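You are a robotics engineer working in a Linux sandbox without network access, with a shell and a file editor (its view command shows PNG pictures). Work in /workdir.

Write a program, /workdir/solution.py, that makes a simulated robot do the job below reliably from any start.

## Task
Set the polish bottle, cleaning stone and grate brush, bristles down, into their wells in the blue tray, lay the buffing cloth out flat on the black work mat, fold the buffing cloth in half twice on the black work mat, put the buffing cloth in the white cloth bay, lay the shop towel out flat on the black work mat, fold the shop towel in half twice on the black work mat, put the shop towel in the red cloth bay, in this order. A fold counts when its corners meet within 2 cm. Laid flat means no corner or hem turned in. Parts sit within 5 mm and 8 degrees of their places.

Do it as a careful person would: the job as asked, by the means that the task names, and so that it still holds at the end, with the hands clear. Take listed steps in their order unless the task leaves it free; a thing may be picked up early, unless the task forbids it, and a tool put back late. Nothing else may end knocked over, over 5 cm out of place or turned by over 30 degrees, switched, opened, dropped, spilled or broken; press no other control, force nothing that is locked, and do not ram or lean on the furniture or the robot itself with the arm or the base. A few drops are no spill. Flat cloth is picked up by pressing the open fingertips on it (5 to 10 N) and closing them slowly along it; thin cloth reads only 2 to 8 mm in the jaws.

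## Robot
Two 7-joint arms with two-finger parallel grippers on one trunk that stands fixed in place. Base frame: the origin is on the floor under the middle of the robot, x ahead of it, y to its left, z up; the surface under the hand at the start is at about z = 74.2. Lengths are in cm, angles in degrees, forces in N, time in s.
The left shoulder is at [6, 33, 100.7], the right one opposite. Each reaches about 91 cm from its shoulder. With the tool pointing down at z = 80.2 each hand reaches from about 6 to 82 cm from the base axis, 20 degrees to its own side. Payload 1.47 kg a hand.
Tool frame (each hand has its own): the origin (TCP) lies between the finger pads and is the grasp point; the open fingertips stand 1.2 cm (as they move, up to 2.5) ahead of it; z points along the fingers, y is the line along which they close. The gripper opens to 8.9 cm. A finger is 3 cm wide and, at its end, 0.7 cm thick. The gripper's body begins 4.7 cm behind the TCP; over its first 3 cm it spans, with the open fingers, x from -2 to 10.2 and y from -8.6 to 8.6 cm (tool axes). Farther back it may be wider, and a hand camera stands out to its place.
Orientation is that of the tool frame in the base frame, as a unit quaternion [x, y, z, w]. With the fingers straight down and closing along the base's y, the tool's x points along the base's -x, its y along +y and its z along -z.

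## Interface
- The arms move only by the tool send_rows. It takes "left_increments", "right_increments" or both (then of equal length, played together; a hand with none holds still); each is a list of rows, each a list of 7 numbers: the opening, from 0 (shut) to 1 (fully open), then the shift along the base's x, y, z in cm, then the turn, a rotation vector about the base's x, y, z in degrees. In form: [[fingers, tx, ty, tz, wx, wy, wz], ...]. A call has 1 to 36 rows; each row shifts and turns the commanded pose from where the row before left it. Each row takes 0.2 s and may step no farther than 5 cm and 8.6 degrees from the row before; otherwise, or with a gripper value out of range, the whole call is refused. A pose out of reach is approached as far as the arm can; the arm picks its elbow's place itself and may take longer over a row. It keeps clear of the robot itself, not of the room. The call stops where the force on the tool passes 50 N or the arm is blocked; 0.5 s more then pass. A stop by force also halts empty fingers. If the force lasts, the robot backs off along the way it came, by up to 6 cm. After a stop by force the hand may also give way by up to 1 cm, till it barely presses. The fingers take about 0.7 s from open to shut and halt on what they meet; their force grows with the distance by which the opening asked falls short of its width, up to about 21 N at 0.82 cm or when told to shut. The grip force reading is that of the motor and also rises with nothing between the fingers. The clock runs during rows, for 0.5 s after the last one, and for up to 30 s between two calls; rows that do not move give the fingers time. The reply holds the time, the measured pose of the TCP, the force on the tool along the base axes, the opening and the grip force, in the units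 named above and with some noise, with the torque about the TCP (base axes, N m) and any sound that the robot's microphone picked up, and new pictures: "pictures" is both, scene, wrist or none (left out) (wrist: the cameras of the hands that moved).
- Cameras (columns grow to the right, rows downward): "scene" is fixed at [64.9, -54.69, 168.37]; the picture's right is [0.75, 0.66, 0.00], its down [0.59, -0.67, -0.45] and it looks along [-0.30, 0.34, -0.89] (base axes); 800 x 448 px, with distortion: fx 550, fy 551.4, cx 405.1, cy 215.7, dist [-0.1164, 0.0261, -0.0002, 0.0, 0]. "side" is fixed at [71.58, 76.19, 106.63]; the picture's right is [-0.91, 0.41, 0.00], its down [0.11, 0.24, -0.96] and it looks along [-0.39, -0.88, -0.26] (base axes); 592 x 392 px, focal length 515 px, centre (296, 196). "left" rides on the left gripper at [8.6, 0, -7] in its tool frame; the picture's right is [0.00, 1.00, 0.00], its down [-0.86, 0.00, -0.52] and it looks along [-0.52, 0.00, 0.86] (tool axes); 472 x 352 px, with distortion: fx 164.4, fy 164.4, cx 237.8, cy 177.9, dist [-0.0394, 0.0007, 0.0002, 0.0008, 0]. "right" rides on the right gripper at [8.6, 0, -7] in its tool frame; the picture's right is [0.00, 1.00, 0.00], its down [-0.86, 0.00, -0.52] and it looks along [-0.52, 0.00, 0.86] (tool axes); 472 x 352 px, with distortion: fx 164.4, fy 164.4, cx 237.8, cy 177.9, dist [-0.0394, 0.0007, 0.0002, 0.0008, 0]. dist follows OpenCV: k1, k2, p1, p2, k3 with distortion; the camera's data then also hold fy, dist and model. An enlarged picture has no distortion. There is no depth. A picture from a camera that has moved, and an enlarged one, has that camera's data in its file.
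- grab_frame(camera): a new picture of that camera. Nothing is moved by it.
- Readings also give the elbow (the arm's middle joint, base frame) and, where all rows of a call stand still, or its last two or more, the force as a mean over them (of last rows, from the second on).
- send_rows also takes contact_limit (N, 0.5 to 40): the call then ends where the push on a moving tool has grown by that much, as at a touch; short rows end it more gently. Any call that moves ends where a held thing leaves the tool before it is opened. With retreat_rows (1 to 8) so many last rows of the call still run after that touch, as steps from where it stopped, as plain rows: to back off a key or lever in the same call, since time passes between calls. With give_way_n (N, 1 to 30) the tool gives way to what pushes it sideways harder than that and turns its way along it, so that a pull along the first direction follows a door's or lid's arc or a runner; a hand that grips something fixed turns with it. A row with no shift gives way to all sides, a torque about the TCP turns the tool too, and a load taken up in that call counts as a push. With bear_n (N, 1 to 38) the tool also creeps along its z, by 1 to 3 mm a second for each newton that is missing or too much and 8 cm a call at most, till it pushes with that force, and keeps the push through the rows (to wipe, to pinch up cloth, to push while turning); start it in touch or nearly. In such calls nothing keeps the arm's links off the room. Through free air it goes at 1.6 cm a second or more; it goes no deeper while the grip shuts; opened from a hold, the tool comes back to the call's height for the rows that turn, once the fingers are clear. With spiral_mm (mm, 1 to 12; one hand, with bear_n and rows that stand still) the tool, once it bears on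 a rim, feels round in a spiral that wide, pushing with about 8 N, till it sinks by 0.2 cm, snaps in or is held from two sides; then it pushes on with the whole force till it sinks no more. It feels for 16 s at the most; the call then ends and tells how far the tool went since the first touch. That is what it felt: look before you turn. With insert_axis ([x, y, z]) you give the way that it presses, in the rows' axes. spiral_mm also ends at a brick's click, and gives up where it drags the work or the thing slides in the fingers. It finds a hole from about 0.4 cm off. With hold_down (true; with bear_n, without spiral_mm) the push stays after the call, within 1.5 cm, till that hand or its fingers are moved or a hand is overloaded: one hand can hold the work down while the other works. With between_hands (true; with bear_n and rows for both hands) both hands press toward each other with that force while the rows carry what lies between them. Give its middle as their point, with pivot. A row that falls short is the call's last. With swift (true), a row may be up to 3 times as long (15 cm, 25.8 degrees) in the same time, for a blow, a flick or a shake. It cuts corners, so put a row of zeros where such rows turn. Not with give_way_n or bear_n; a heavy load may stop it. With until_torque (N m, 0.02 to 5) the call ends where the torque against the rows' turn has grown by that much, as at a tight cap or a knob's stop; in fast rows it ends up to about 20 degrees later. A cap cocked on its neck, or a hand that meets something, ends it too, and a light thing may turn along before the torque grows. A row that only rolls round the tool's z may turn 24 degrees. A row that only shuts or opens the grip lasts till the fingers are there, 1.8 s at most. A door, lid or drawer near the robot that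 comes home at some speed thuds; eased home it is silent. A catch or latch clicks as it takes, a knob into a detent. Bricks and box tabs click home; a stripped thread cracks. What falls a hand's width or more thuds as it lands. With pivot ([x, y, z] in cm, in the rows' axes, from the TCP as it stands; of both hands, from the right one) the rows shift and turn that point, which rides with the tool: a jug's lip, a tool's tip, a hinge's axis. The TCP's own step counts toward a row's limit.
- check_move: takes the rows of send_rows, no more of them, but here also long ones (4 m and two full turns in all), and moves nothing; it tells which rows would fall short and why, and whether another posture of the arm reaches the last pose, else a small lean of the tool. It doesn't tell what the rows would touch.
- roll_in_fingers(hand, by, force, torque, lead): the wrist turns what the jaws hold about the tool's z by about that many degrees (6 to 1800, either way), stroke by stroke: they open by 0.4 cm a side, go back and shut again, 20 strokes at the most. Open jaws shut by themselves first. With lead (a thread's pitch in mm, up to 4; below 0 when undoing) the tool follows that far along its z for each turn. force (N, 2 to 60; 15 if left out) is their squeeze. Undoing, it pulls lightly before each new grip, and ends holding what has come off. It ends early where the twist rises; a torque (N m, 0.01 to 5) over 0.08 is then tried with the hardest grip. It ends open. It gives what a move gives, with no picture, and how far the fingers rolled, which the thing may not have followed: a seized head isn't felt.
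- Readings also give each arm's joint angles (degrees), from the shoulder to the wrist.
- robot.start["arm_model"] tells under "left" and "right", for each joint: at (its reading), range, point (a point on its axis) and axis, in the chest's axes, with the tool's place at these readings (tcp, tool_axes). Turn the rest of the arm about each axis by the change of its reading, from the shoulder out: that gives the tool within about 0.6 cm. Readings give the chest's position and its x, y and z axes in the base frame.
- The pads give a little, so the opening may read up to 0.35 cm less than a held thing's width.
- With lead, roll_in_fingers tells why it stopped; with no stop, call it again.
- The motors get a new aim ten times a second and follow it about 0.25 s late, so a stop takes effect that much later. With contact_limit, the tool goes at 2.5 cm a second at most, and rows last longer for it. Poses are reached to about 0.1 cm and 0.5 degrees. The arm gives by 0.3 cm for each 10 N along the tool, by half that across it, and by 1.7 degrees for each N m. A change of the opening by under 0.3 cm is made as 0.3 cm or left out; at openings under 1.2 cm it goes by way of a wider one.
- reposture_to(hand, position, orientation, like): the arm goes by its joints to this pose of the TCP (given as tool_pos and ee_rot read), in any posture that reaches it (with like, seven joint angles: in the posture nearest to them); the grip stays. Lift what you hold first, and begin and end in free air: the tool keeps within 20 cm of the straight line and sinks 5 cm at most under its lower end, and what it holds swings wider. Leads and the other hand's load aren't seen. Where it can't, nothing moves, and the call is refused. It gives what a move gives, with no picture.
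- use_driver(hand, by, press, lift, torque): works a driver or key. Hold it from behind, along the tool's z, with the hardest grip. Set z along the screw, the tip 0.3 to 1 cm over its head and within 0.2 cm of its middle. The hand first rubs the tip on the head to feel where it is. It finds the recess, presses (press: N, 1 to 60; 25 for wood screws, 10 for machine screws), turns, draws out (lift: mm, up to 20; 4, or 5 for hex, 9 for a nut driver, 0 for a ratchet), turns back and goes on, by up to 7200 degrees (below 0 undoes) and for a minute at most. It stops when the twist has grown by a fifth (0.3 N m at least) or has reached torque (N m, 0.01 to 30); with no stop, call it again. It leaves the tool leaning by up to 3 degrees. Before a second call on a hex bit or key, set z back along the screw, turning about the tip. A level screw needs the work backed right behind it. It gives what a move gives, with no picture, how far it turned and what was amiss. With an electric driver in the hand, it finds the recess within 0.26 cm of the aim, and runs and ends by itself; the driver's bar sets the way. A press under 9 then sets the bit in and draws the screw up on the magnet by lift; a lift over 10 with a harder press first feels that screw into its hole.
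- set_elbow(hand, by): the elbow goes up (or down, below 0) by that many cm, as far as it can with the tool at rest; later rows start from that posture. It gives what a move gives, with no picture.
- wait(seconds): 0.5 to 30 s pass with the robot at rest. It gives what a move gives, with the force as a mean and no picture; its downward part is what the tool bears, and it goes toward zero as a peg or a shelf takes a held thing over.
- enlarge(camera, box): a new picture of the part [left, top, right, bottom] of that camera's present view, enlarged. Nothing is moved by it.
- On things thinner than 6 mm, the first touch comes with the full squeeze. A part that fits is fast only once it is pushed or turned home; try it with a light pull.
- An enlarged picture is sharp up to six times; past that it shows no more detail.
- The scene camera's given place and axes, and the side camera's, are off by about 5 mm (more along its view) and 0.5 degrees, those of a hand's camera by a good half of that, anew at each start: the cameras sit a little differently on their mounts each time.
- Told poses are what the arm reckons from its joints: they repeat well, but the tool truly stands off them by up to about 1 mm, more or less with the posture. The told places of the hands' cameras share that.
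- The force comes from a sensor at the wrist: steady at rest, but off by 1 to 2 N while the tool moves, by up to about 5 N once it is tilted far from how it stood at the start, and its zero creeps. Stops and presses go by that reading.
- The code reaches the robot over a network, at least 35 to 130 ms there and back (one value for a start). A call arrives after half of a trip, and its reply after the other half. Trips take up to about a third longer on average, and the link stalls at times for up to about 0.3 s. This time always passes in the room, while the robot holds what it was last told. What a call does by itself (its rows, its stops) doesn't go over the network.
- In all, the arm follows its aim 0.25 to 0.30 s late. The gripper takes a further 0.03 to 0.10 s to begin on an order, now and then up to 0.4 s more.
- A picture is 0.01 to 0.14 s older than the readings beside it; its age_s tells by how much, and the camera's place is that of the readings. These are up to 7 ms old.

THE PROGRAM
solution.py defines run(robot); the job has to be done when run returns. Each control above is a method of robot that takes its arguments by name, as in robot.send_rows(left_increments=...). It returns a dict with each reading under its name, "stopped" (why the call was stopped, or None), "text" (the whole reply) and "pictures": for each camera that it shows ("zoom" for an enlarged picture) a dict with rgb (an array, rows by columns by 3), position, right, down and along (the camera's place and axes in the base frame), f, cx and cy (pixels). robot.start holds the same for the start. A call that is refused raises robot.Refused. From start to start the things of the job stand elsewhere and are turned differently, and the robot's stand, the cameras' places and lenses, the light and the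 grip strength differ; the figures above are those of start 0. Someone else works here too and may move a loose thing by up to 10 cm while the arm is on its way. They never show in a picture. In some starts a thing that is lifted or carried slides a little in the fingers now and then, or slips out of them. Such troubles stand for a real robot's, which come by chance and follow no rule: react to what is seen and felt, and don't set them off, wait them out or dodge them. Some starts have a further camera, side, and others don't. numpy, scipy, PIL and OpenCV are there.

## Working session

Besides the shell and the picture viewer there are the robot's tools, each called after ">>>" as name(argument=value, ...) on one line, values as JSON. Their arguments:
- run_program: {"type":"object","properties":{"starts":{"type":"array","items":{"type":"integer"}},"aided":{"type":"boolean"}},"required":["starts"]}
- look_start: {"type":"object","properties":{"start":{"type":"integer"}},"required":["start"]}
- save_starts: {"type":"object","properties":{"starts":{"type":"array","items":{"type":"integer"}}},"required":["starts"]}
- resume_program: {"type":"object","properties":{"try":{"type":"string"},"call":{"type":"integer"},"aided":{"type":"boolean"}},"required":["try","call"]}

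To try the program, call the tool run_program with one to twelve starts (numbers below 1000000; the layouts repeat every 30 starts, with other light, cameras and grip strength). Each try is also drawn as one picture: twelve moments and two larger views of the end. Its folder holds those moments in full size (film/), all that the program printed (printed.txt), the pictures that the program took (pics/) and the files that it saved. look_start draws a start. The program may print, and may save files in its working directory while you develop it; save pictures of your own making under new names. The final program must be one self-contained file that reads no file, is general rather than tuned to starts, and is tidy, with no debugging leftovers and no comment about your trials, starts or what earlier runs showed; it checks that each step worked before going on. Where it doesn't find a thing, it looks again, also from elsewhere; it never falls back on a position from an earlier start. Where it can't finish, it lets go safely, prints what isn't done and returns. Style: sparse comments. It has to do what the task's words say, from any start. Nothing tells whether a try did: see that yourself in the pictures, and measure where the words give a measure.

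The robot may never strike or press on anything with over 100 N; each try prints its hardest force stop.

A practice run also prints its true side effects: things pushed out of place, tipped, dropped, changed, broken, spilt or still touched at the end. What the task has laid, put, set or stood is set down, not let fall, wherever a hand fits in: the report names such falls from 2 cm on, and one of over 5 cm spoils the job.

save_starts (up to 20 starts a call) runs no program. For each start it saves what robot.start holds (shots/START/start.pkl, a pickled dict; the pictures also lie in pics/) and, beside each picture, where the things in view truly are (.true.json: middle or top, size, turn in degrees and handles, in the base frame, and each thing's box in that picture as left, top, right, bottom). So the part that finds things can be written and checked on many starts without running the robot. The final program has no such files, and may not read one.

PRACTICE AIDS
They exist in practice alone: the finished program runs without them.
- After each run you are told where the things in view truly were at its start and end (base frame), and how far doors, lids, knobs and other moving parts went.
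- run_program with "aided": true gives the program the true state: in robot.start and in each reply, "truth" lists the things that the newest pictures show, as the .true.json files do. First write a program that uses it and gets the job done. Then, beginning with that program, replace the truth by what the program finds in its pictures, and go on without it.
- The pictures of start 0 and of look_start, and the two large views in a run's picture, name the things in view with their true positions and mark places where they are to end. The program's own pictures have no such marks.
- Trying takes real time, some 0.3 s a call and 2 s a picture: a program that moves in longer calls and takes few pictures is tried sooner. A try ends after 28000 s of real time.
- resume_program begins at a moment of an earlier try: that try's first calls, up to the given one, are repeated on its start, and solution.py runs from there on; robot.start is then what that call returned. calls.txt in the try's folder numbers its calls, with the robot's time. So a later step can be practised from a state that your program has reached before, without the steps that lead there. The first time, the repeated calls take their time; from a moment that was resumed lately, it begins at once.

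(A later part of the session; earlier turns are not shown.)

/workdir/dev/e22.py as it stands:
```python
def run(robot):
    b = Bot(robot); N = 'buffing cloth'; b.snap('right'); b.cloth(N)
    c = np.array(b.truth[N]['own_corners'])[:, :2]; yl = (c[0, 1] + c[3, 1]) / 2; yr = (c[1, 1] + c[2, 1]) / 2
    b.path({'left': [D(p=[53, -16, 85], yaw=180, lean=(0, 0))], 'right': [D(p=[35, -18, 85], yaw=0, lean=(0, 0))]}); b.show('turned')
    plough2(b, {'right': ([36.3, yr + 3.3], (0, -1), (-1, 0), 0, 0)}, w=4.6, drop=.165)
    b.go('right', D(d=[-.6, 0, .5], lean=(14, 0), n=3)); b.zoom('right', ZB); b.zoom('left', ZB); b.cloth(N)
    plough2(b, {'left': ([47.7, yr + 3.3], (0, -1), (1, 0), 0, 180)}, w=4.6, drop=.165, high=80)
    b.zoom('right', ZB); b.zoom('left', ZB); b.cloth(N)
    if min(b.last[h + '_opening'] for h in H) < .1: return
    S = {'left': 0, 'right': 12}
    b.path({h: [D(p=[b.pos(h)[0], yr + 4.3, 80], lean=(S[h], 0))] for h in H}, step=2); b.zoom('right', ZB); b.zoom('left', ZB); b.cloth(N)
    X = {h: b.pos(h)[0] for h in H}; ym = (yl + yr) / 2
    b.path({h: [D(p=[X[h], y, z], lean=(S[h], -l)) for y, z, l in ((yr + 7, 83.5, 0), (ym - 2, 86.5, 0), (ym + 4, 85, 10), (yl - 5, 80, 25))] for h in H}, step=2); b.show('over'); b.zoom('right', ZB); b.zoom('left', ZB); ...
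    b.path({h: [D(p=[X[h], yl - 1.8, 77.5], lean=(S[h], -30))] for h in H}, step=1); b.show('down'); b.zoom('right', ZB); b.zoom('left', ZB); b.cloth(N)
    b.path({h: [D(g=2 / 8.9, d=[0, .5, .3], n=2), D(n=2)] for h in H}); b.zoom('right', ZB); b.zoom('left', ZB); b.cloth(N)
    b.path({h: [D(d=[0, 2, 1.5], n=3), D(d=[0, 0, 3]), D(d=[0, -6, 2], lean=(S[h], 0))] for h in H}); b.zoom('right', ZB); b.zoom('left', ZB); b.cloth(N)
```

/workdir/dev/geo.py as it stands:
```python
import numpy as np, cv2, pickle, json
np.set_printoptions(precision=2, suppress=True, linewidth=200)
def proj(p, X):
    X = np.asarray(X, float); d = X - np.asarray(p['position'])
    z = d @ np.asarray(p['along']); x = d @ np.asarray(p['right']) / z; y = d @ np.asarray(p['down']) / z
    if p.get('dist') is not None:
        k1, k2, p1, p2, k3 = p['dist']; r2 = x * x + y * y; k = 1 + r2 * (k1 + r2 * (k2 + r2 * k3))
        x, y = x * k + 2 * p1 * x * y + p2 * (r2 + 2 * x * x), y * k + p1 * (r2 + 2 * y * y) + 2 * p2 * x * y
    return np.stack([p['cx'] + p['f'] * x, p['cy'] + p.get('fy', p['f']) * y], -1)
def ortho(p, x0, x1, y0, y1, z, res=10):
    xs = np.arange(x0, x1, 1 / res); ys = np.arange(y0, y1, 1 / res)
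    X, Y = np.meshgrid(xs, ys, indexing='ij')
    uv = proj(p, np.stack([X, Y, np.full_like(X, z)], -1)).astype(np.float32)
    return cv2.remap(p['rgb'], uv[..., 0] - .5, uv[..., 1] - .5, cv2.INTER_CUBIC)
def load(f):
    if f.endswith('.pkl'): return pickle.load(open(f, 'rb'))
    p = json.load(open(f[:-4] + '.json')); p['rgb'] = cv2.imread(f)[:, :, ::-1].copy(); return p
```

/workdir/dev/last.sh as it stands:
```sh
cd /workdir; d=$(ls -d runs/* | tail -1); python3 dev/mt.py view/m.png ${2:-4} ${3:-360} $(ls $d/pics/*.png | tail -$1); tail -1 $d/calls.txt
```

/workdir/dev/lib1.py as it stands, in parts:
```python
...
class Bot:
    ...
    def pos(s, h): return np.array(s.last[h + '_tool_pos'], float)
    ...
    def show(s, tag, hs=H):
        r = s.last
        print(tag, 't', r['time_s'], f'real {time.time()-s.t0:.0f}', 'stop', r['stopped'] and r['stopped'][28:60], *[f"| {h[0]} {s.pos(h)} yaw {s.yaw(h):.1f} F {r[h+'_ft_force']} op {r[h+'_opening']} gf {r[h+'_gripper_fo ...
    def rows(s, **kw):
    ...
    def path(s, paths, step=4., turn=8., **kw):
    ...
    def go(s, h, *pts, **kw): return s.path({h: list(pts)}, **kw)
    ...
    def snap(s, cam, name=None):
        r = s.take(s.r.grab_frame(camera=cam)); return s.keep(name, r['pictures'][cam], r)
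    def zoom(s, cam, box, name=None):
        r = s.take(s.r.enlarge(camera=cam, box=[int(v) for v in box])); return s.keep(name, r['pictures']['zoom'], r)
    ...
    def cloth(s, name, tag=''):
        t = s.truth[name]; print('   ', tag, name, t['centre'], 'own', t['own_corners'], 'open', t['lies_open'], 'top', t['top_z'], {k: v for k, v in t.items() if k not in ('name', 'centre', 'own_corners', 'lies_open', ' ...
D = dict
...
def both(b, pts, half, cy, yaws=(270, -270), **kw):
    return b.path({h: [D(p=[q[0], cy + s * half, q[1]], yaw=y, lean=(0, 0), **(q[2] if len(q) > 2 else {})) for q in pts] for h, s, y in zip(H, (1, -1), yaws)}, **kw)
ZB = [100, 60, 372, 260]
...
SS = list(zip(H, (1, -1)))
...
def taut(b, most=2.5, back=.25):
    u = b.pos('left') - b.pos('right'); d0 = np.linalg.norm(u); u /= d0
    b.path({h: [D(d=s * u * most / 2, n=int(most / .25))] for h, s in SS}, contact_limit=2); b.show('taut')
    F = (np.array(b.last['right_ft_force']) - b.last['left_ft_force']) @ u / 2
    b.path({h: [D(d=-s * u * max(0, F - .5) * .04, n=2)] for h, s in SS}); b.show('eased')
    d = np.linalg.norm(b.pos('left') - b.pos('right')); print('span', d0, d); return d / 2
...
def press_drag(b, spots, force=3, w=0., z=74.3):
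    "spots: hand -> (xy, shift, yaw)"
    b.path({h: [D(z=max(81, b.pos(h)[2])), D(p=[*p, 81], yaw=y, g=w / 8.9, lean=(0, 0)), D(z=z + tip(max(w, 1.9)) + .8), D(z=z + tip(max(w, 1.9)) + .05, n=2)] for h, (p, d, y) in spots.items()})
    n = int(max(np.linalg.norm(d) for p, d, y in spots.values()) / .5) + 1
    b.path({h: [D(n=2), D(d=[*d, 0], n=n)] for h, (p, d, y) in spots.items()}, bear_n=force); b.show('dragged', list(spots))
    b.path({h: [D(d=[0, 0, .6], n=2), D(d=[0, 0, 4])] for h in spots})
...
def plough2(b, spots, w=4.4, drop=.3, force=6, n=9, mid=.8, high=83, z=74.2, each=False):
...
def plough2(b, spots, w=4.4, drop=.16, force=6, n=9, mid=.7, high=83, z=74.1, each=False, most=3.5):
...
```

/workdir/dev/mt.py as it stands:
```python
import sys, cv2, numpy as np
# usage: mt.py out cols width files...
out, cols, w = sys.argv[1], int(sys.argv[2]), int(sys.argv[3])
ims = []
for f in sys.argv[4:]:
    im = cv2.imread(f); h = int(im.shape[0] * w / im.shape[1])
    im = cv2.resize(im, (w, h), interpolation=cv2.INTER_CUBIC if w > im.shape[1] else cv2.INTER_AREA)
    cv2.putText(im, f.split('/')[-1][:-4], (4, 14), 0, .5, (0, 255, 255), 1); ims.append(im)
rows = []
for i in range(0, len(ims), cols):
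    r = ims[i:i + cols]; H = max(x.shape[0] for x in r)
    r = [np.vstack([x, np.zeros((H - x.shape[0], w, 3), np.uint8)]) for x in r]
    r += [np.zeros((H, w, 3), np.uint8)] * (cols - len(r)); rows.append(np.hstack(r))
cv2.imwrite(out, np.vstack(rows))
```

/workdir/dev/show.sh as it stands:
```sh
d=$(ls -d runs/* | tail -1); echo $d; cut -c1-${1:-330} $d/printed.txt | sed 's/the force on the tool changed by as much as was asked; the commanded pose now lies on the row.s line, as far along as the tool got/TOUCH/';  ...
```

>>> resume_program(try="runs/043_start8", call=104, aided=true)

```text
start 8: the program ran to its end; ended at 210 s after 30 calls; force stops 0; side effects: none; picture: runs/044_start8/film.png
truly, at the start (base frame, cm): polish bottle middle [54.2, -4.1, 80.1], turned 105.0 degrees; cleaning stone middle [52.4, -17.3, 76.3], turned -41.0 degrees; grate brush middle [35.8, -12.0, 76.1], turned 14.0 degrees; buffing cloth middle [37.0, 22.6, 74.6], its own corners [[26.5, 36.2, 74.1], [28.3, 9.6, 74.1], [46.9, 9.1, 74.1], [46.5, 35.3, 74.1]], 62% lying open; black work mat top [45.6, -11.1, 74.2], turned -90.0 degrees; white cloth bay top [36.6, -45.3, 74.3], turned -90.0 degrees; shop towel middle [62.3, 23.3, 74.9], its own corners [[54.3, 36.2, 74.1], [50.6, 10.3, 74.2], [72.7, 11.2, 74.1], [72.6, 36.9, 74.1]], 61% lying open; red cloth bay top [54.6, -45.3, 74.3], turned -90.0 degrees; care kit tray middle [45.6, -42.1, 75.5], turned -90.0 degrees
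truly, at the end (base frame, cm): polish bottle middle [32.7, -32.6, 80.3], turned 105.0 degrees; cleaning stone middle [41.6, -32.6, 76.5], turned -89.0 degrees; grate brush middle [54.8, -32.6, 76.4], turned 90.0 degrees; buffing cloth middle [35.7, -45.5, 74.8], its own corners [[28.5, -52.3, 74.7], [29.2, -51.8, 76.1], [29.7, -51.4, 74.9], [28.7, -51.4, 74.5]], 25% lying open; black work mat top [45.6, -11.1, 74.2], turned -90.0 degrees; white cloth bay top [36.6, -45.3, 74.3], turned -90.0 degrees; shop towel middle [62.3, 23.3, 74.9], its own corners [[54.3, 36.2, 74.1], [50.6, 10.3, 74.2], [72.7, 11.2, 74.1], [72.6, 36.9, 74.1]], 61% lying open; red cloth bay top [54.6, -45.3, 74.3], turned -90.0 degrees; care kit tray middle [45.6, -42.1, 75.5], turned -90.0 degrees
dragged t 167.1 real 11 stop None | r [36.21  2.43 76.94] yaw -0.1 F [0.8, -1.4, 2.8] op 0.0 gf 17.9
     buffing cloth [41.6, -2.0, 74.6] own [[35.0, 4.7, 74.3], [34.8, 5.0, 75.6], [35.0, 4.7, 75.3], [35.4, 3.5, 74.3]] open 0.26 top 76.1 {}
     buffing cloth [41.6, -2.0, 74.6] own [[35.0, 4.7, 74.3], [34.8, 5.0, 75.6], [35.0, 4.7, 75.3], [35.4, 3.5, 74.3]] open 0.26 top 76.1 {}
at t 174.0 real 26 stop None | r [40.96 -8.66 76.77] yaw -0.1 F [0.8, -0.2, 0.2] op 4.76 gf 0.1
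     tilt 2.52 cop toward outer -0.0 F [0. 0. 0.]
half t 177.0 real 41 stop None | r [40.89 -6.68 77.01] yaw -0.1 F [-1.1, -3.6, 6.9] op 0.75 gf 9.1
     tilt 4.82 cop toward outer -0.46 F [-1.9 -3.4  6.7]
weak [(0.68, 7.4)]
pinched t 186.7 real 84 stop None | r [40.89 -6.62 77.33] yaw -0.0 F [0.6, -0.1, 3.5] op 0.44 gf 21.9
     buffing cloth [41.6, -1.7, 74.7] own [[35.2, 5.0, 74.3], [34.9, 5.0, 75.7], [35.0, 4.7, 75.4], [35.4, 3.6, 74.3]] open 0.23 top 77.2 {}
     buffing cloth [41.8, 3.3, 84.4] own [[35.8, 3.5, 76.8], [35.4, 4.7, 77.9], [35.3, 4.2, 78.2], [37.2, 2.9, 77.1]] open 0.08 top 91.5 {}
     buffing cloth [22.9, -45.5, 84.6] own [[23.4, -51.3, 76.9], [21.9, -51.8, 78.1], [22.9, -51.2, 78.8], [24.0, -50.4, 77.4]] open 0.1 top 91.6 {}
     buffing cloth [25.3, -45.4, 81.0] own [[25.3, -51.5, 74.1], [24.1, -51.8, 74.5], [25.2, -51.2, 75.2], [26.3, -50.3, 74.1]] open 0.1 top 88.0 {}
     buffing cloth [29.2, -45.5, 79.5] own [[24.5, -52.3, 74.1], [23.9, -51.6, 75.1], [25.2, -51.4, 74.9], [26.1, -50.2, 74.1]] open 0.17 top 85.6 {}
     buffing cloth [33.1, -45.5, 76.8] own [[27.8, -52.3, 76.4], [28.3, -51.7, 77.1], [28.5, -51.5, 75.8], [27.8, -51.4, 75.6]] open 0.19 top 82.1 {}
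     buffing cloth [35.6, -45.5, 75.0] own [[28.5, -52.3, 74.7], [29.3, -51.8, 76.1], [29.8, -51.4, 74.9], [28.8, -51.4, 74.5]] open 0.24 top 77.5 {}
     buffing cloth [35.7, -45.5, 74.8] own [[28.5, -52.3, 74.7], [29.2, -51.8, 76.1], [29.7, -51.4, 74.9], [28.7, -51.4, 74.5]] open 0.25 top 76.4 {}
```

```bash
cd /workdir; sh dev/last.sh 10 4 400
```

```text
134 209.7 s grab_frame
```

View /workdir/view/m.png

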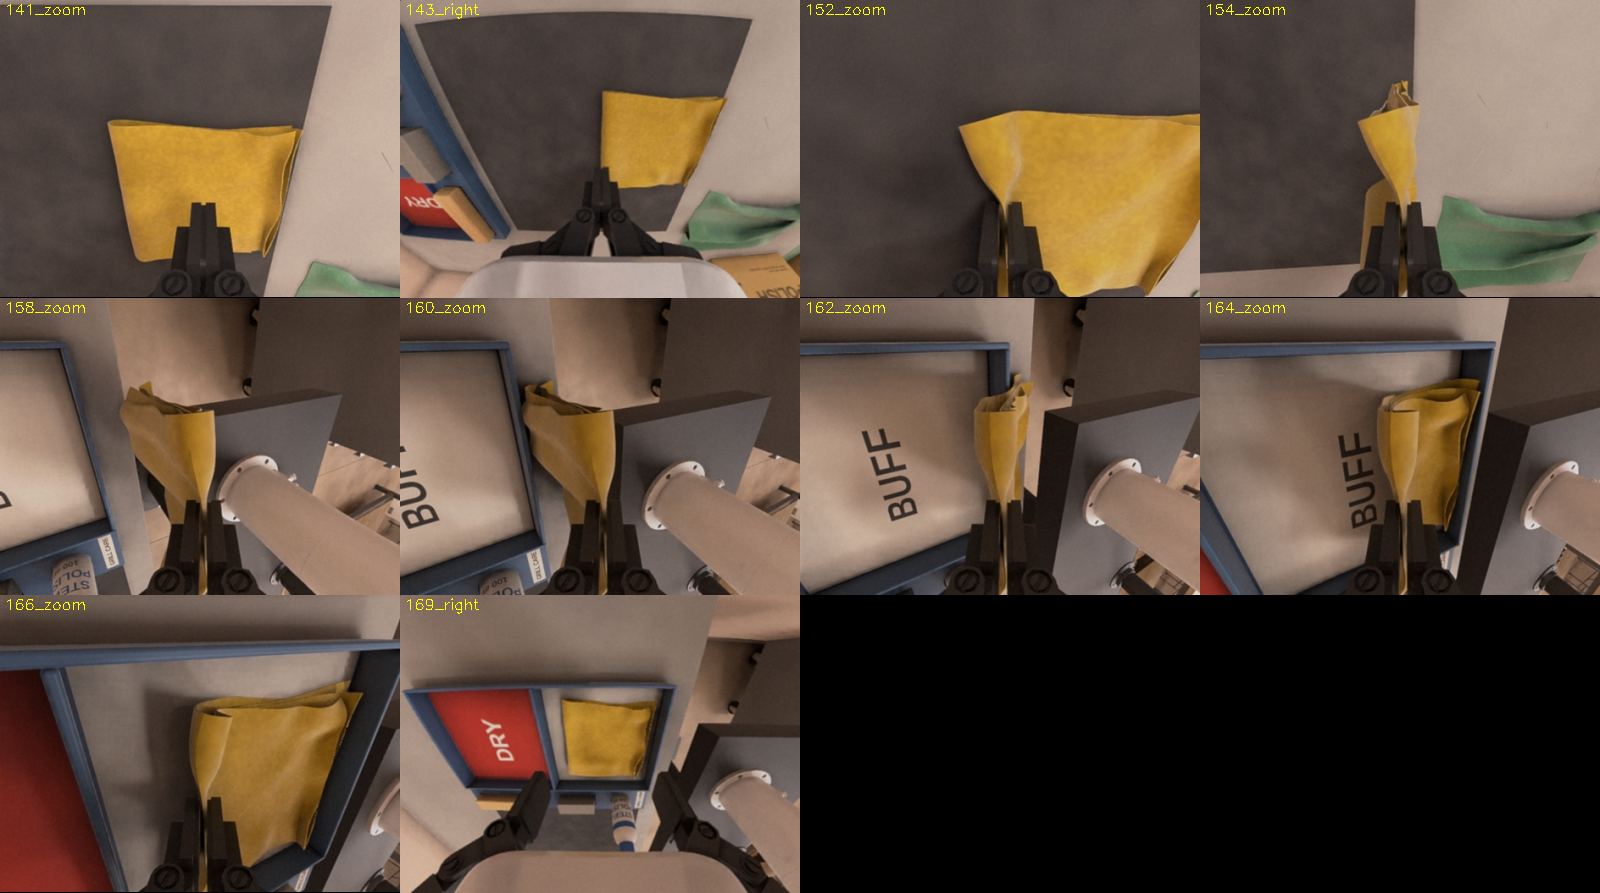

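```bash
cd /workdir; cat > dev/e26.py <<'E'
def run(robot):
    b = Bot(robot); N = 'shop towel'; h = 'left'
    b.path({'right': [D(p=[36, -30, 100])]})
    b.go(h, D(p=[55, 23, 96], yaw=180)); b.snap(h, 't0'); b.zoom(h, [120, 40, 352, 240], 't1'); b.cloth(N)
    b.go(h, D(p=[48, 36, 80], yaw=180, g=1)); b.snap(h, 't2')
    b.go(h, D(p=[48, 10, 80], yaw=180)); b.snap(h, 't3')
    b.go(h, D(z=90), D(p=[56, 23, 90], yaw=0)); b.snap(h, 't4')
E
cat dev/lib1.py dev/e26.py > solution.py
```

```text
(no output)
```

>>> resume_program(try="runs/044_start8", call=134, aided=true)

```text
start 8: the program ran to its end; ended at 225 s after 10 calls; force stops 0; side effects: none; picture: runs/045_start8/film.png
truly, at the start (base frame, cm): polish bottle middle [54.2, -4.1, 80.1], turned 105.0 degrees; cleaning stone middle [52.4, -17.3, 76.3], turned -41.0 degrees; grate brush middle [35.8, -12.0, 76.1], turned 14.0 degrees; buffing cloth middle [37.0, 22.6, 74.6], its own corners [[26.5, 36.2, 74.1], [28.3, 9.6, 74.1], [46.9, 9.1, 74.1], [46.5, 35.3, 74.1]], 62% lying open; black work mat top [45.6, -11.1, 74.2], turned -90.0 degrees; white cloth bay top [36.6, -45.3, 74.3], turned -90.0 degrees; shop towel middle [62.3, 23.3, 74.9], its own corners [[54.3, 36.2, 74.1], [50.6, 10.3, 74.2], [72.7, 11.2, 74.1], [72.6, 36.9, 74.1]], 61% lying open; red cloth bay top [54.6, -45.3, 74.3], turned -90.0 degrees; care kit tray middle [45.6, -42.1, 75.5], turned -90.0 degrees
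truly, at the end (base frame, cm): polish bottle middle [32.7, -32.6, 80.3], turned 105.0 degrees; cleaning stone middle [41.6, -32.6, 76.5], turned -89.0 degrees; grate brush middle [54.8, -32.6, 76.4], turned 90.0 degrees; buffing cloth middle [35.7, -45.5, 74.8], its own corners [[28.5, -52.3, 74.7], [29.2, -51.8, 76.1], [29.7, -51.4, 74.9], [28.7, -51.4, 74.5]], 25% lying open; black work mat top [45.6, -11.1, 74.2], turned -90.0 degrees; white cloth bay top [36.6, -45.3, 74.3], turned -90.0 degrees; shop towel middle [62.3, 23.3, 74.9], its own corners [[54.3, 36.2, 74.1], [50.6, 10.3, 74.2], [72.7, 11.2, 74.1], [72.6, 36.9, 74.1]], 61% lying open; red cloth bay top [54.6, -45.3, 74.3], turned -90.0 degrees; care kit tray middle [45.6, -42.1, 75.5], turned -90.0 degrees; polish carton middle [85.2, 34.1, 80.5], turned -88.0 degrees
     shop towel [62.3, 23.3, 74.9] own [[54.3, 36.2, 74.1], [50.6, 10.3, 74.2], [72.7, 11.2, 74.1], [72.6, 36.9, 74.1]] open 0.61 top 77.6 {}
```

```bash
cd /workdir; sh dev/last.sh 5 3 520
```

```text
144 225.2 s grab_frame
```

View /workdir/view/m.png

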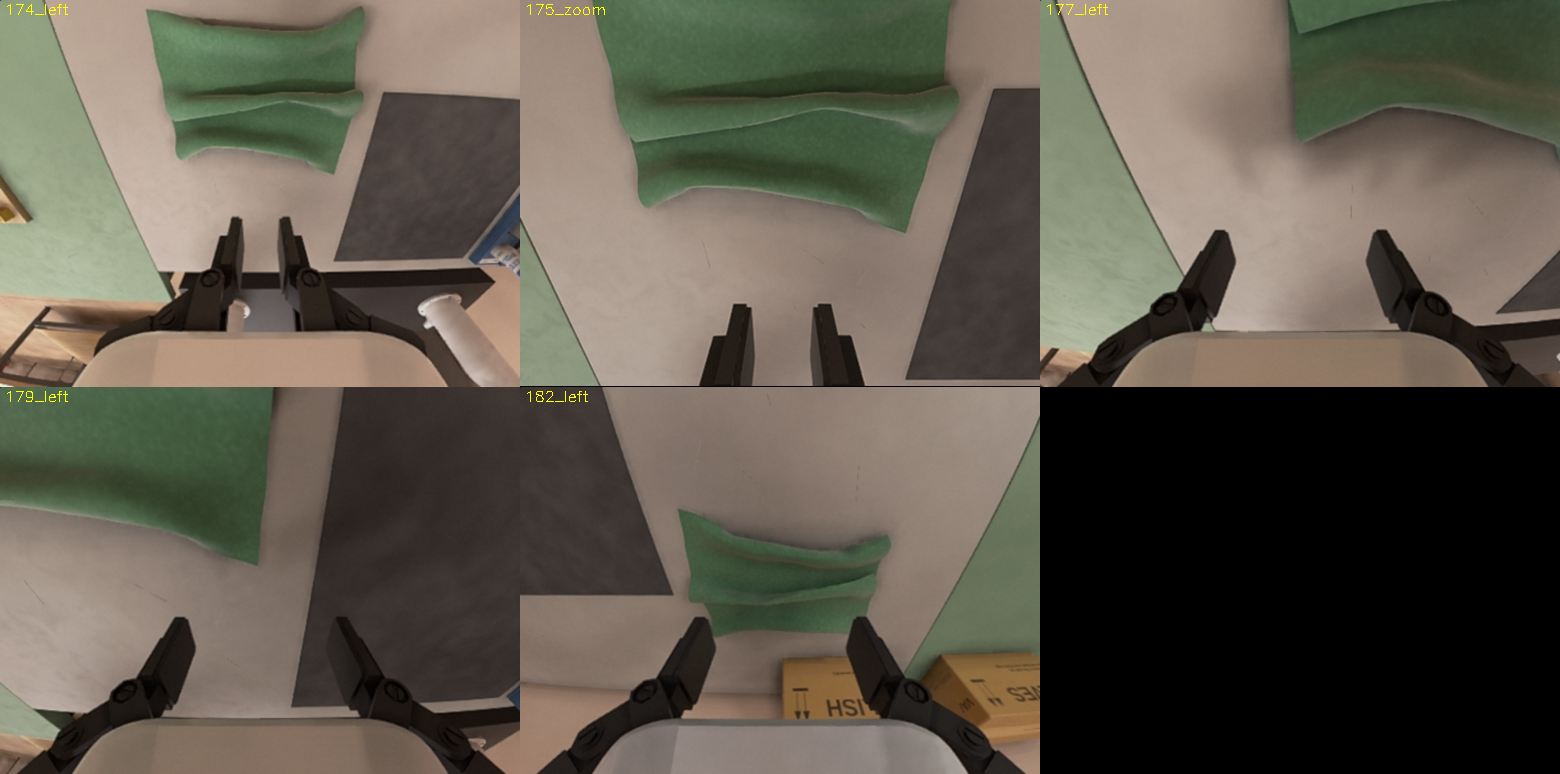

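```bash
cd /workdir; cat > dev/ov.py <<'E'
import sys; sys.path.insert(0, '/workdir/dev')
from geo import *
# usage: ov.py x0 x1 y0 y1 z res files...  -> view/m.png ; far is up, left is left
x0, x1, y0, y1, z, res = map(float, sys.argv[1:7]); ims = []
for f in sys.argv[7:]:
    p = load(f); im = ortho(p, x0, x1, y0, y1, z, res)[::-1, ::-1, ::-1].copy()
    px = lambda x, y: (int((y1 - y) * res), int((x1 - x) * res))
    for x in range(int(np.ceil(x0 / 5) * 5), int(x1), 5):
        for y in range(int(np.ceil(y0 / 5) * 5), int(y1), 5): cv2.circle(im, px(x, y), 1, (255, 255, 255), -1)
        cv2.putText(im, str(x), (0, px(x, 0)[1]), 0, .4, (255, 255, 0))
    for y in range(int(np.ceil(y0 / 5) * 5), int(y1), 5): cv2.putText(im, str(y), (px(0, y)[0], 12), 0, .4, (255, 255, 0))
    for t in p.get('truth') or []:
        for c in t.get('own_corners', []): cv2.circle(im, px(c[0], c[1]), 3, (0, 0, 255), 1)
    ims.append(im)
cv2.imwrite('/workdir/view/m.png', np.hstack(ims))
E
python3 dev/ov.py 46 78 4 42 74.1 13 runs/045_start8/t0.pkl runs/045_start8/t2.pkl runs/045_start8/t4.pkl
```

```text
(no output)
```

View /workdir/view/m.png

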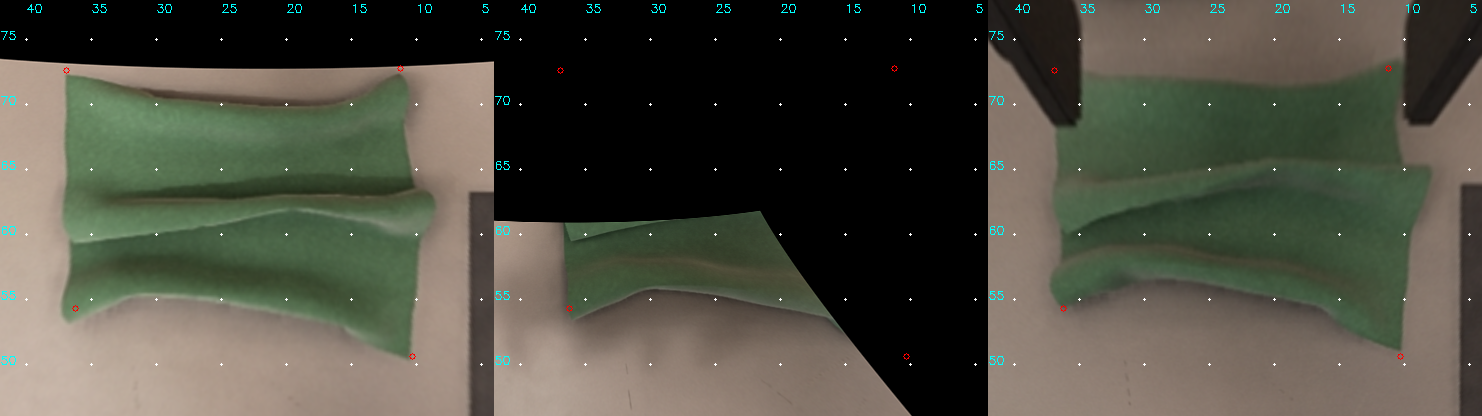

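```bash
cd /workdir; cat > dev/e27.py <<'E'
def run(robot):
    b = Bot(robot); N = 'shop towel'; mx, my = 45.6, -11.1; Y = (270, -90)
    both(b, [(48, 92)], 13, 22, Y); b.snap('left'); b.cloth(N)
    c = np.array(b.truth[N]['own_corners'])[:, :2]; u = (c[0] - c[1]) / np.linalg.norm(c[0] - c[1]); o = -np.array([u[1], -u[0]]); a = np.degrees(np.arctan2(-u[0], u[1]))
    plough2(b, {'left': (c[0] - 1.7 * u - 4.0 * o, o, (1, 0), 0, 270 + a)}, z=74.0, w=5.6, drop=.11, most=2.5); b.zoom('left', ZB)
    plough2(b, {'right': (c[1] + 1.7 * u - 3.3 * o, o, (1, 0), 0, -90 + a)}, z=74.0, w=4.6, drop=.11, most=2.5); b.zoom('right', ZB); b.cloth(N)
    if min(b.last[h + '_opening'] for h in H) < .1: return
    half = np.linalg.norm(b.pos('left') - b.pos('right')) / 2; cy = (b.pos('left') + b.pos('right'))[1] / 2
    both(b, [(53, 80)], half, cy, Y); half = taut(b, 3); b.zoom('left', ZB); b.zoom('right', ZB)
    def fly(pts, cy, **k): return b.path({h: [D(p=[x, cy + s * half, z], lean=(l, 0), yaw=y) for x, z, l in pts] for (h, s), y in zip(SS, Y)}, **k)
    fly([(54, 90, 10), (54, 104, 20)], cy - 3); b.snap('scene'); b.cloth(N)
    fly([(mx + 17, 104, 25)], my); b.rows(left_increments=[[0] * 7] * 4); b.snap('scene'); b.cloth(N)
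    fly([(mx + 12, 101.5, 20), (mx - 6, 84, 8), (mx - 11.5, 79.3, 0)], my, step=2); b.show('laid'); b.zoom('left', ZB); b.cloth(N)
    b.path({h: [D(g=4 / 8.9, d=[-2, 0, 0]), D(d=[-1, 0, 1], n=2)] for h in H}); b.zoom('left', ZB); b.zoom('right', ZB)
    both(b, [(mx - 10, 92), (mx - 2, 94)], 13, my, Y); b.snap('right'); b.snap('left'); b.cloth(N)
E
cat dev/lib1.py dev/e27.py > solution.py
```

```text
(no output)
```

>>> resume_program(try="runs/044_start8", call=134, aided=true)

```text
start 8: the program ran to its end; ended at 251 s after 32 calls; force stops 0; side effects: none; picture: runs/046_start8/film.png
truly, at the start (base frame, cm): polish bottle middle [54.2, -4.1, 80.1], turned 105.0 degrees; cleaning stone middle [52.4, -17.3, 76.3], turned -41.0 degrees; grate brush middle [35.8, -12.0, 76.1], turned 14.0 degrees; buffing cloth middle [37.0, 22.6, 74.6], its own corners [[26.5, 36.2, 74.1], [28.3, 9.6, 74.1], [46.9, 9.1, 74.1], [46.5, 35.3, 74.1]], 62% lying open; black work mat top [45.6, -11.1, 74.2], turned -90.0 degrees; white cloth bay top [36.6, -45.3, 74.3], turned -90.0 degrees; shop towel middle [62.3, 23.3, 74.9], its own corners [[54.3, 36.2, 74.1], [50.6, 10.3, 74.2], [72.7, 11.2, 74.1], [72.6, 36.9, 74.1]], 61% lying open; red cloth bay top [54.6, -45.3, 74.3], turned -90.0 degrees; care kit tray middle [45.6, -42.1, 75.5], turned -90.0 degrees
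truly, at the end (base frame, cm): polish bottle middle [32.7, -32.6, 80.3], turned 105.0 degrees; cleaning stone middle [41.6, -32.6, 76.5], turned -89.0 degrees; grate brush middle [54.8, -32.6, 76.4], turned 90.0 degrees; buffing cloth middle [35.7, -45.5, 74.8], its own corners [[28.5, -52.3, 74.7], [29.2, -51.8, 76.1], [29.7, -51.4, 74.9], [28.7, -51.4, 74.5]], 25% lying open; black work mat top [45.6, -11.1, 74.2], turned -90.0 degrees; white cloth bay top [36.6, -45.3, 74.3], turned -90.0 degrees; shop towel middle [43.4, -9.4, 74.5], its own corners [[32.3, 3.0, 74.3], [31.9, -24.5, 74.3], [58.3, -21.2, 74.3], [54.0, 4.7, 74.3]], 90% lying open; red cloth bay top [54.6, -45.3, 74.3], turned -90.0 degrees; care kit tray middle [45.6, -42.1, 75.5], turned -90.0 degrees
     shop towel [62.3, 23.3, 74.9] own [[54.3, 36.2, 74.1], [50.6, 10.3, 74.2], [72.7, 11.2, 74.1], [72.6, 36.9, 74.1]] open 0.61 top 77.6 {}
at t 219.2 real 9 stop None | l [55.22 34.37 76.44] yaw 261.9 F [0.4, 0.3, 0.2] op 5.59 gf 0.1
     tilt 1.06 cop toward outer 0.0 F [0. 0. 0.]
half t 222.2 real 16 stop None | l [57.59 33.97 76.6 ] yaw 261.9 F [-1.4, 0.2, 5.5] op 0.68 gf 2.9
     tilt 2.82 cop toward outer -1.8 F [-1.8 -0.1  5.3]
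pinched t 224.2 real 20 stop None | l [57.56 33.94 76.59] yaw 261.9 F [0.3, 0.1, 2.3] op 0.23 gf 21.8
at t 227.5 real 29 stop None | r [51.79 11.85 76.66] yaw -97.9 F [1.0, -0.2, 0.2] op 4.55 gf 0.0
     tilt 1.38 cop toward outer 0.0 F [0. 0. 0.]
half t 230.5 real 36 stop None | r [53.64 11.67 76.6 ] yaw -98.0 F [0.0, 0.5, 5.6] op 0.57 gf 4.8
     tilt 2.42 cop toward outer -0.69 F [-1.   0.7  5.4]
pinched t 233.0 real 42 stop None | r [53.7  11.56 76.61] yaw -98.0 F [0.7, -0.3, 3.7] op 0.23 gf 21.8
     shop towel [62.3, 23.3, 74.7] own [[57.9, 35.7, 74.2], [53.5, 9.6, 74.2], [72.7, 11.2, 74.1], [72.5, 37.0, 74.1]] open 0.59 top 76.6 {}
taut t 236.2 real 51 stop : the force on the tool changed  | l [52.96 34.72 79.85] yaw 269.8 F [-0.1, -1.3, -0.1] op 0.23 gf 21.8 | r [52.84 10.85 79.77] yaw -90.2 F [0.9, 1.3, 0.4] op 0.23 gf 21.6
eased t 237.2 real 53 stop None | l [52.98 34.68 79.85] yaw 269.8 F [0.1, -0.7, -0.4] op 0.23 gf 21.3 | r [52.96 10.87 79.79] yaw -90.2 F [1.0, 0.8, 0.4] op 0.23 gf 21.8
span 22.81030030490611 23.81008399817187
     shop towel [55.1, 21.3, 91.8] own [[54.8, 33.3, 101.8], [54.8, 5.9, 101.7], [55.2, 9.8, 76.7], [53.4, 35.9, 80.3]] open 0.1 top 104.0 {}
     shop towel [63.9, -9.5, 91.8] own [[63.6, 2.6, 101.7], [63.6, -24.9, 101.9], [64.2, -21.3, 76.8], [63.3, 5.3, 80.3]] open 0.09 top 103.9 {}
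laid t 248.0 real 85 stop None | l [34.18  0.78 79.24] yaw 270.0 F [0.3, -1.1, -0.1] op 0.23 gf 22.3 | r [ 34.14 -23.09  79.25] yaw -90.2 F [1.0, 1.2, 0.4] op 0.23 gf 21.6
     shop towel [43.7, -9.5, 75.0] own [[34.1, 2.5, 76.8], [34.1, -25.0, 76.8], [58.3, -21.2, 74.3], [54.0, 4.7, 74.3]] open 0.84 top 79.2 {}
     shop towel [43.4, -9.4, 74.5] own [[32.3, 3.0, 74.3], [31.9, -24.5, 74.3], [58.3, -21.2, 74.3], [54.0, 4.7, 74.3]] open 0.9 top 76.3 {}
```

```bash
cd /workdir; sh dev/last.sh 12 4 400; sh dev/show.sh 220 | head -30
```

```text
166 251.4 s grab_frame
runs/046_start8
     shop towel [62.3, 23.3, 74.9] own [[54.3, 36.2, 74.1], [50.6, 10.3, 74.2], [72.7, 11.2, 74.1], [72.6, 36.9, 74.1]] open 0.61 top 77.6 {}
at t 219.2 real 9 stop None | l [55.22 34.37 76.44] yaw 261.9 F [0.4, 0.3, 0.2] op 5.59 gf 0.1
     tilt 1.06 cop toward outer 0.0 F [0. 0. 0.]
half t 222.2 real 16 stop None | l [57.59 33.97 76.6 ] yaw 261.9 F [-1.4, 0.2, 5.5] op 0.68 gf 2.9
     tilt 2.82 cop toward outer -1.8 F [-1.8 -0.1  5.3]
pinched t 224.2 real 20 stop None | l [57.56 33.94 76.59] yaw 261.9 F [0.3, 0.1, 2.3] op 0.23 gf 21.8
at t 227.5 real 29 stop None | r [51.79 11.85 76.66] yaw -97.9 F [1.0, -0.2, 0.2] op 4.55 gf 0.0
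     tilt 1.38 cop toward outer 0.0 F [0. 0. 0.]
half t 230.5 real 36 stop None | r [53.64 11.67 76.6 ] yaw -98.0 F [0.0, 0.5, 5.6] op 0.57 gf 4.8
     tilt 2.42 cop toward outer -0.69 F [-1.   0.7  5.4]
pinched t 233.0 real 42 stop None | r [53.7  11.56 76.61] yaw -98.0 F [0.7, -0.3, 3.7] op 0.23 gf 21.8
     shop towel [62.3, 23.3, 74.7] own [[57.9, 35.7, 74.2], [53.5, 9.6, 74.2], [72.7, 11.2, 74.1], [72.5, 37.0, 74.1]] open 0.59 top 76.6 {}
taut t 236.2 real 51 stop : the force on the tool changed  | l [52.96 34.72 79.85] yaw 269.8 F [-0.1, -1.3, -0.1] op 0.23 gf 21.8 | r [52.84 10.85 79.77] yaw -90.2 F [0.9, 1.3, 0.4] op 0.23 gf 21.6
eased t 237.2 real 53 stop None | l [52.98 34.68 79.85] yaw 269.8 F [0.1, -0.7, -0.4] op 0.23 gf 21.3 | r [52.96 10.87 79.79] yaw -90.2 F [1.0, 0.8, 0.4] op 0.23 gf 21.8
span 22.81030030490611 23.81008399817187
     shop towel [55.1, 21.3, 91.8] own [[54.8, 33.3, 101.8], [54.8, 5.9, 101.7], [55.2, 9.8, 76.7], [53.4, 35.9, 80.3]] open 0.1 top 104.0 {}
     shop towel [63.9, -9.5, 91.8] own [[63.6, 2.6, 101.7], [63.6, -24.9, 101.9], [64.2, -21.3, 76.8], [63.3, 5.3, 80.3]] open 0.09 top 103.9 {}
laid t 248.0 real 85 stop None | l [34.18  0.78 79.24] yaw 270.0 F [0.3, -1.1, -0.1] op 0.23 gf 22.3 | r [ 34.14 -23.09  79.25] yaw -90.2 F [1.0, 1.2, 0.4] op 0.23 gf 21.6
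     shop towel [43.7, -9.5, 75.0] own [[34.1, 2.5, 76.8], [34.1, -25.0, 76.8], [58.3, -21.2, 74.3], [54.0, 4.7, 74.3]] open 0.84 top 79.2 {}
     shop towel [43.4, -9.4, 74.5] own [[32.3, 3.0, 74.3], [31.9, -24.5, 74.3], [58.3, -21.2, 74.3], [54.0, 4.7, 74.3]] open 0.9 top 76.3 {}
166 251.4 s grab_frame
```

View /workdir/view/m.png

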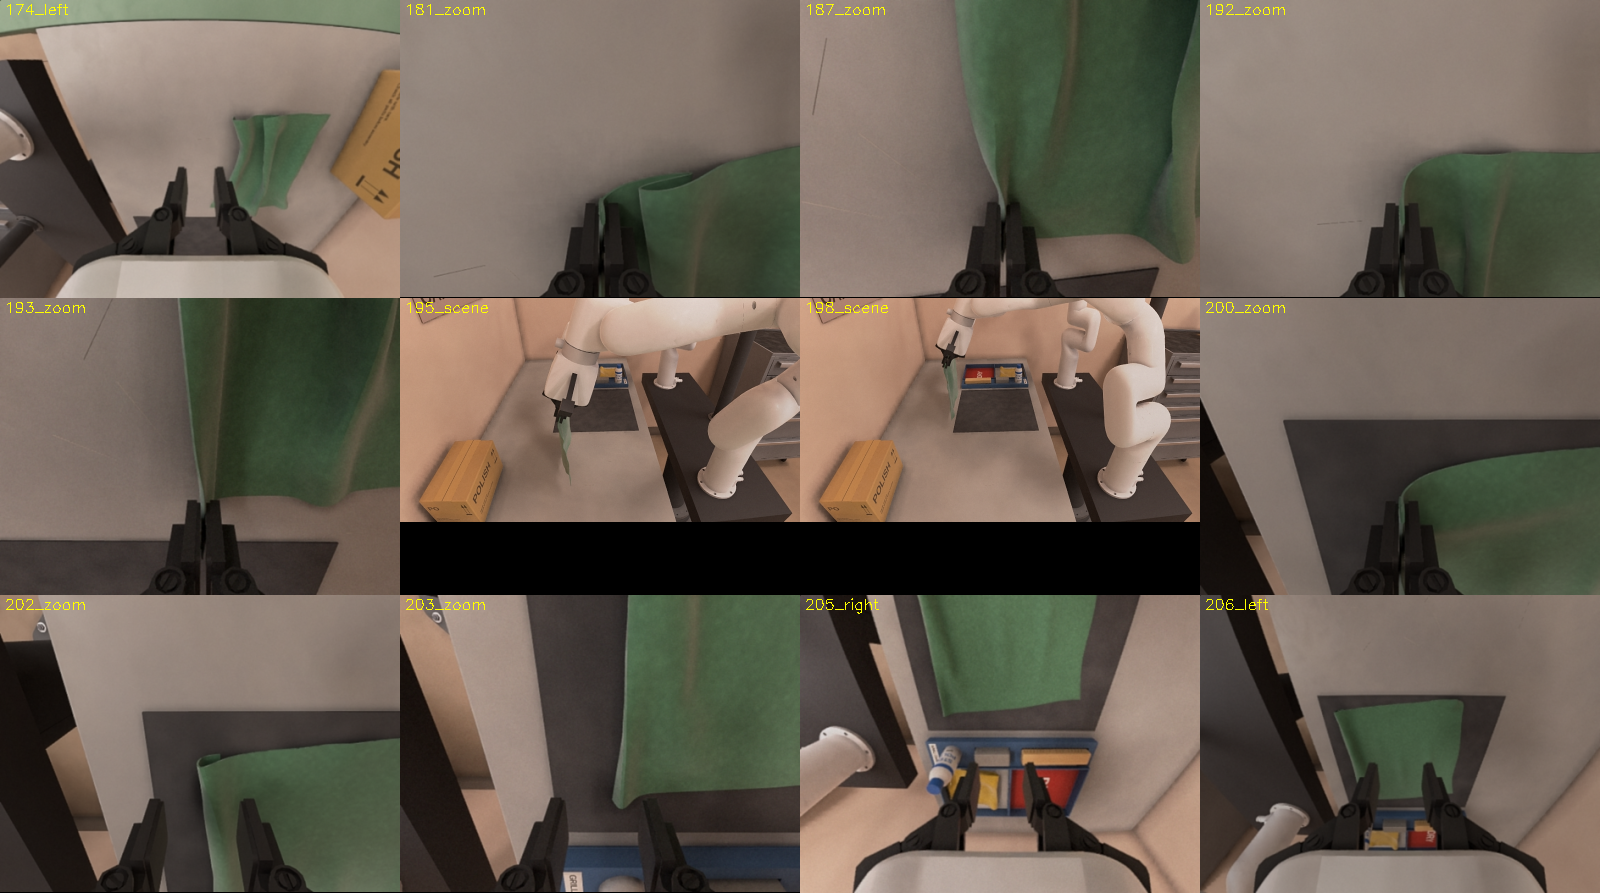

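```bash
cd /workdir; cat > dev/e28.py <<'E'
def run(robot):
    b = Bot(robot); N = 'shop towel'; mx, my = 45.6, -11.1; Y = (270, -90)
    for k in range(3):
        b.snap('left'); b.cloth(N)
        c = np.array(b.truth[N]['own_corners'])[:, :2]
        dl, dr = ((3.5, -.8), (0.5, -1.2)) if k == 0 else ((3, 0), (3, 0))
        press_drag(b, {'left': (c[3] + [-1.6, -2], dl, 270), 'right': (c[2] + [-1.6, 2], dr, -90)})
        both(b, [(mx - 8, 86)], 13, my - 4, Y); b.zoom('left', [50, 30, 400, 290]); b.zoom('right', [50, 30, 400, 290])
    b.snap('left'); b.cloth(N)
E
cat dev/lib1.py dev/e28.py > solution.py
```

```text
(no output)
```

>>> resume_program(try="runs/046_start8", call=166, aided=true)

```text
start 8: the program ran to its end; ended at 278 s after 22 calls; force stops 0; side effects: none; picture: runs/047_start8/film.png
truly, at the start (base frame, cm): polish bottle middle [54.2, -4.1, 80.1], turned 105.0 degrees; cleaning stone middle [52.4, -17.3, 76.3], turned -41.0 degrees; grate brush middle [35.8, -12.0, 76.1], turned 14.0 degrees; buffing cloth middle [37.0, 22.6, 74.6], its own corners [[26.5, 36.2, 74.1], [28.3, 9.6, 74.1], [46.9, 9.1, 74.1], [46.5, 35.3, 74.1]], 62% lying open; black work mat top [45.6, -11.1, 74.2], turned -90.0 degrees; white cloth bay top [36.6, -45.3, 74.3], turned -90.0 degrees; shop towel middle [62.3, 23.3, 74.9], its own corners [[54.3, 36.2, 74.1], [50.6, 10.3, 74.2], [72.7, 11.2, 74.1], [72.6, 36.9, 74.1]], 61% lying open; red cloth bay top [54.6, -45.3, 74.3], turned -90.0 degrees; care kit tray middle [45.6, -42.1, 75.5], turned -90.0 degrees
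truly, at the end (base frame, cm): polish bottle middle [32.7, -32.6, 80.3], turned 105.0 degrees; cleaning stone middle [41.6, -32.6, 76.5], turned -89.0 degrees; grate brush middle [54.8, -32.6, 76.4], turned 90.0 degrees; buffing cloth middle [35.7, -45.5, 74.8], its own corners [[28.5, -52.3, 74.7], [29.2, -51.8, 76.1], [29.7, -51.4, 74.9], [28.7, -51.4, 74.5]], 25% lying open; black work mat top [45.6, -11.1, 74.2], turned -90.0 degrees; white cloth bay top [36.6, -45.3, 74.3], turned -90.0 degrees; shop towel middle [49.6, -8.6, 74.3], its own corners [[37.0, 6.0, 74.3], [34.6, -21.3, 74.3], [62.2, -23.0, 74.3], [62.9, 3.2, 74.3]], 98% lying open; red cloth bay top [54.6, -45.3, 74.3], turned -90.0 degrees; care kit tray middle [45.6, -42.1, 75.5], turned -90.0 degrees
     shop towel [43.4, -9.4, 74.5] own [[32.3, 3.0, 74.3], [31.9, -24.5, 74.3], [58.3, -21.2, 74.3], [54.0, 4.7, 74.3]] open 0.9 top 76.3 {}
dragged t 256.4 real 10 stop None | l [55.84  1.83 76.81] yaw 270.0 F [-1.8, 0.5, 2.2] op 0.0 gf 16.6 | r [ 57.07 -20.39  76.79] yaw -89.8 F [0.1, 1.8, 2.9] op 0.0 gf 17.3
     shop towel [45.0, -9.2, 74.4] own [[32.7, 3.4, 74.3], [31.5, -23.1, 74.3], [58.6, -22.5, 74.3], [57.3, 3.4, 74.3]] open 0.95 top 75.9 {}
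dragged t 264.7 real 26 stop None | l [58.61  1.35 76.78] yaw 270.0 F [-2.9, -0.1, 3.9] op 0.0 gf 16.4 | r [ 59.91 -20.49  76.79] yaw -89.8 F [-1.7, -1.1, 3.8] op 0.0 gf 17.1
     shop towel [47.5, -9.1, 74.3] own [[34.0, 4.9, 74.3], [33.2, -22.7, 74.3], [61.2, -22.6, 74.3], [60.0, 3.5, 74.3]] open 0.97 top 75.3 {}
dragged t 274.7 real 48 stop None | l [61.36  1.46 76.82] yaw 269.8 F [-1.8, -0.6, 2.3] op 0.0 gf 16.8 | r [ 62.67 -20.62  76.76] yaw -90.0 F [0.2, 0.2, 2.1] op 0.0 gf 17.0
     shop towel [49.6, -8.6, 74.3] own [[37.0, 6.0, 74.3], [34.6, -21.3, 74.3], [62.2, -23.0, 74.3], [62.9, 3.2, 74.3]] open 0.98 top 75.3 {}
```

```bash
cd /workdir; sh dev/last.sh 9 3 500
```

```text
188 278.4 s grab_frame
```

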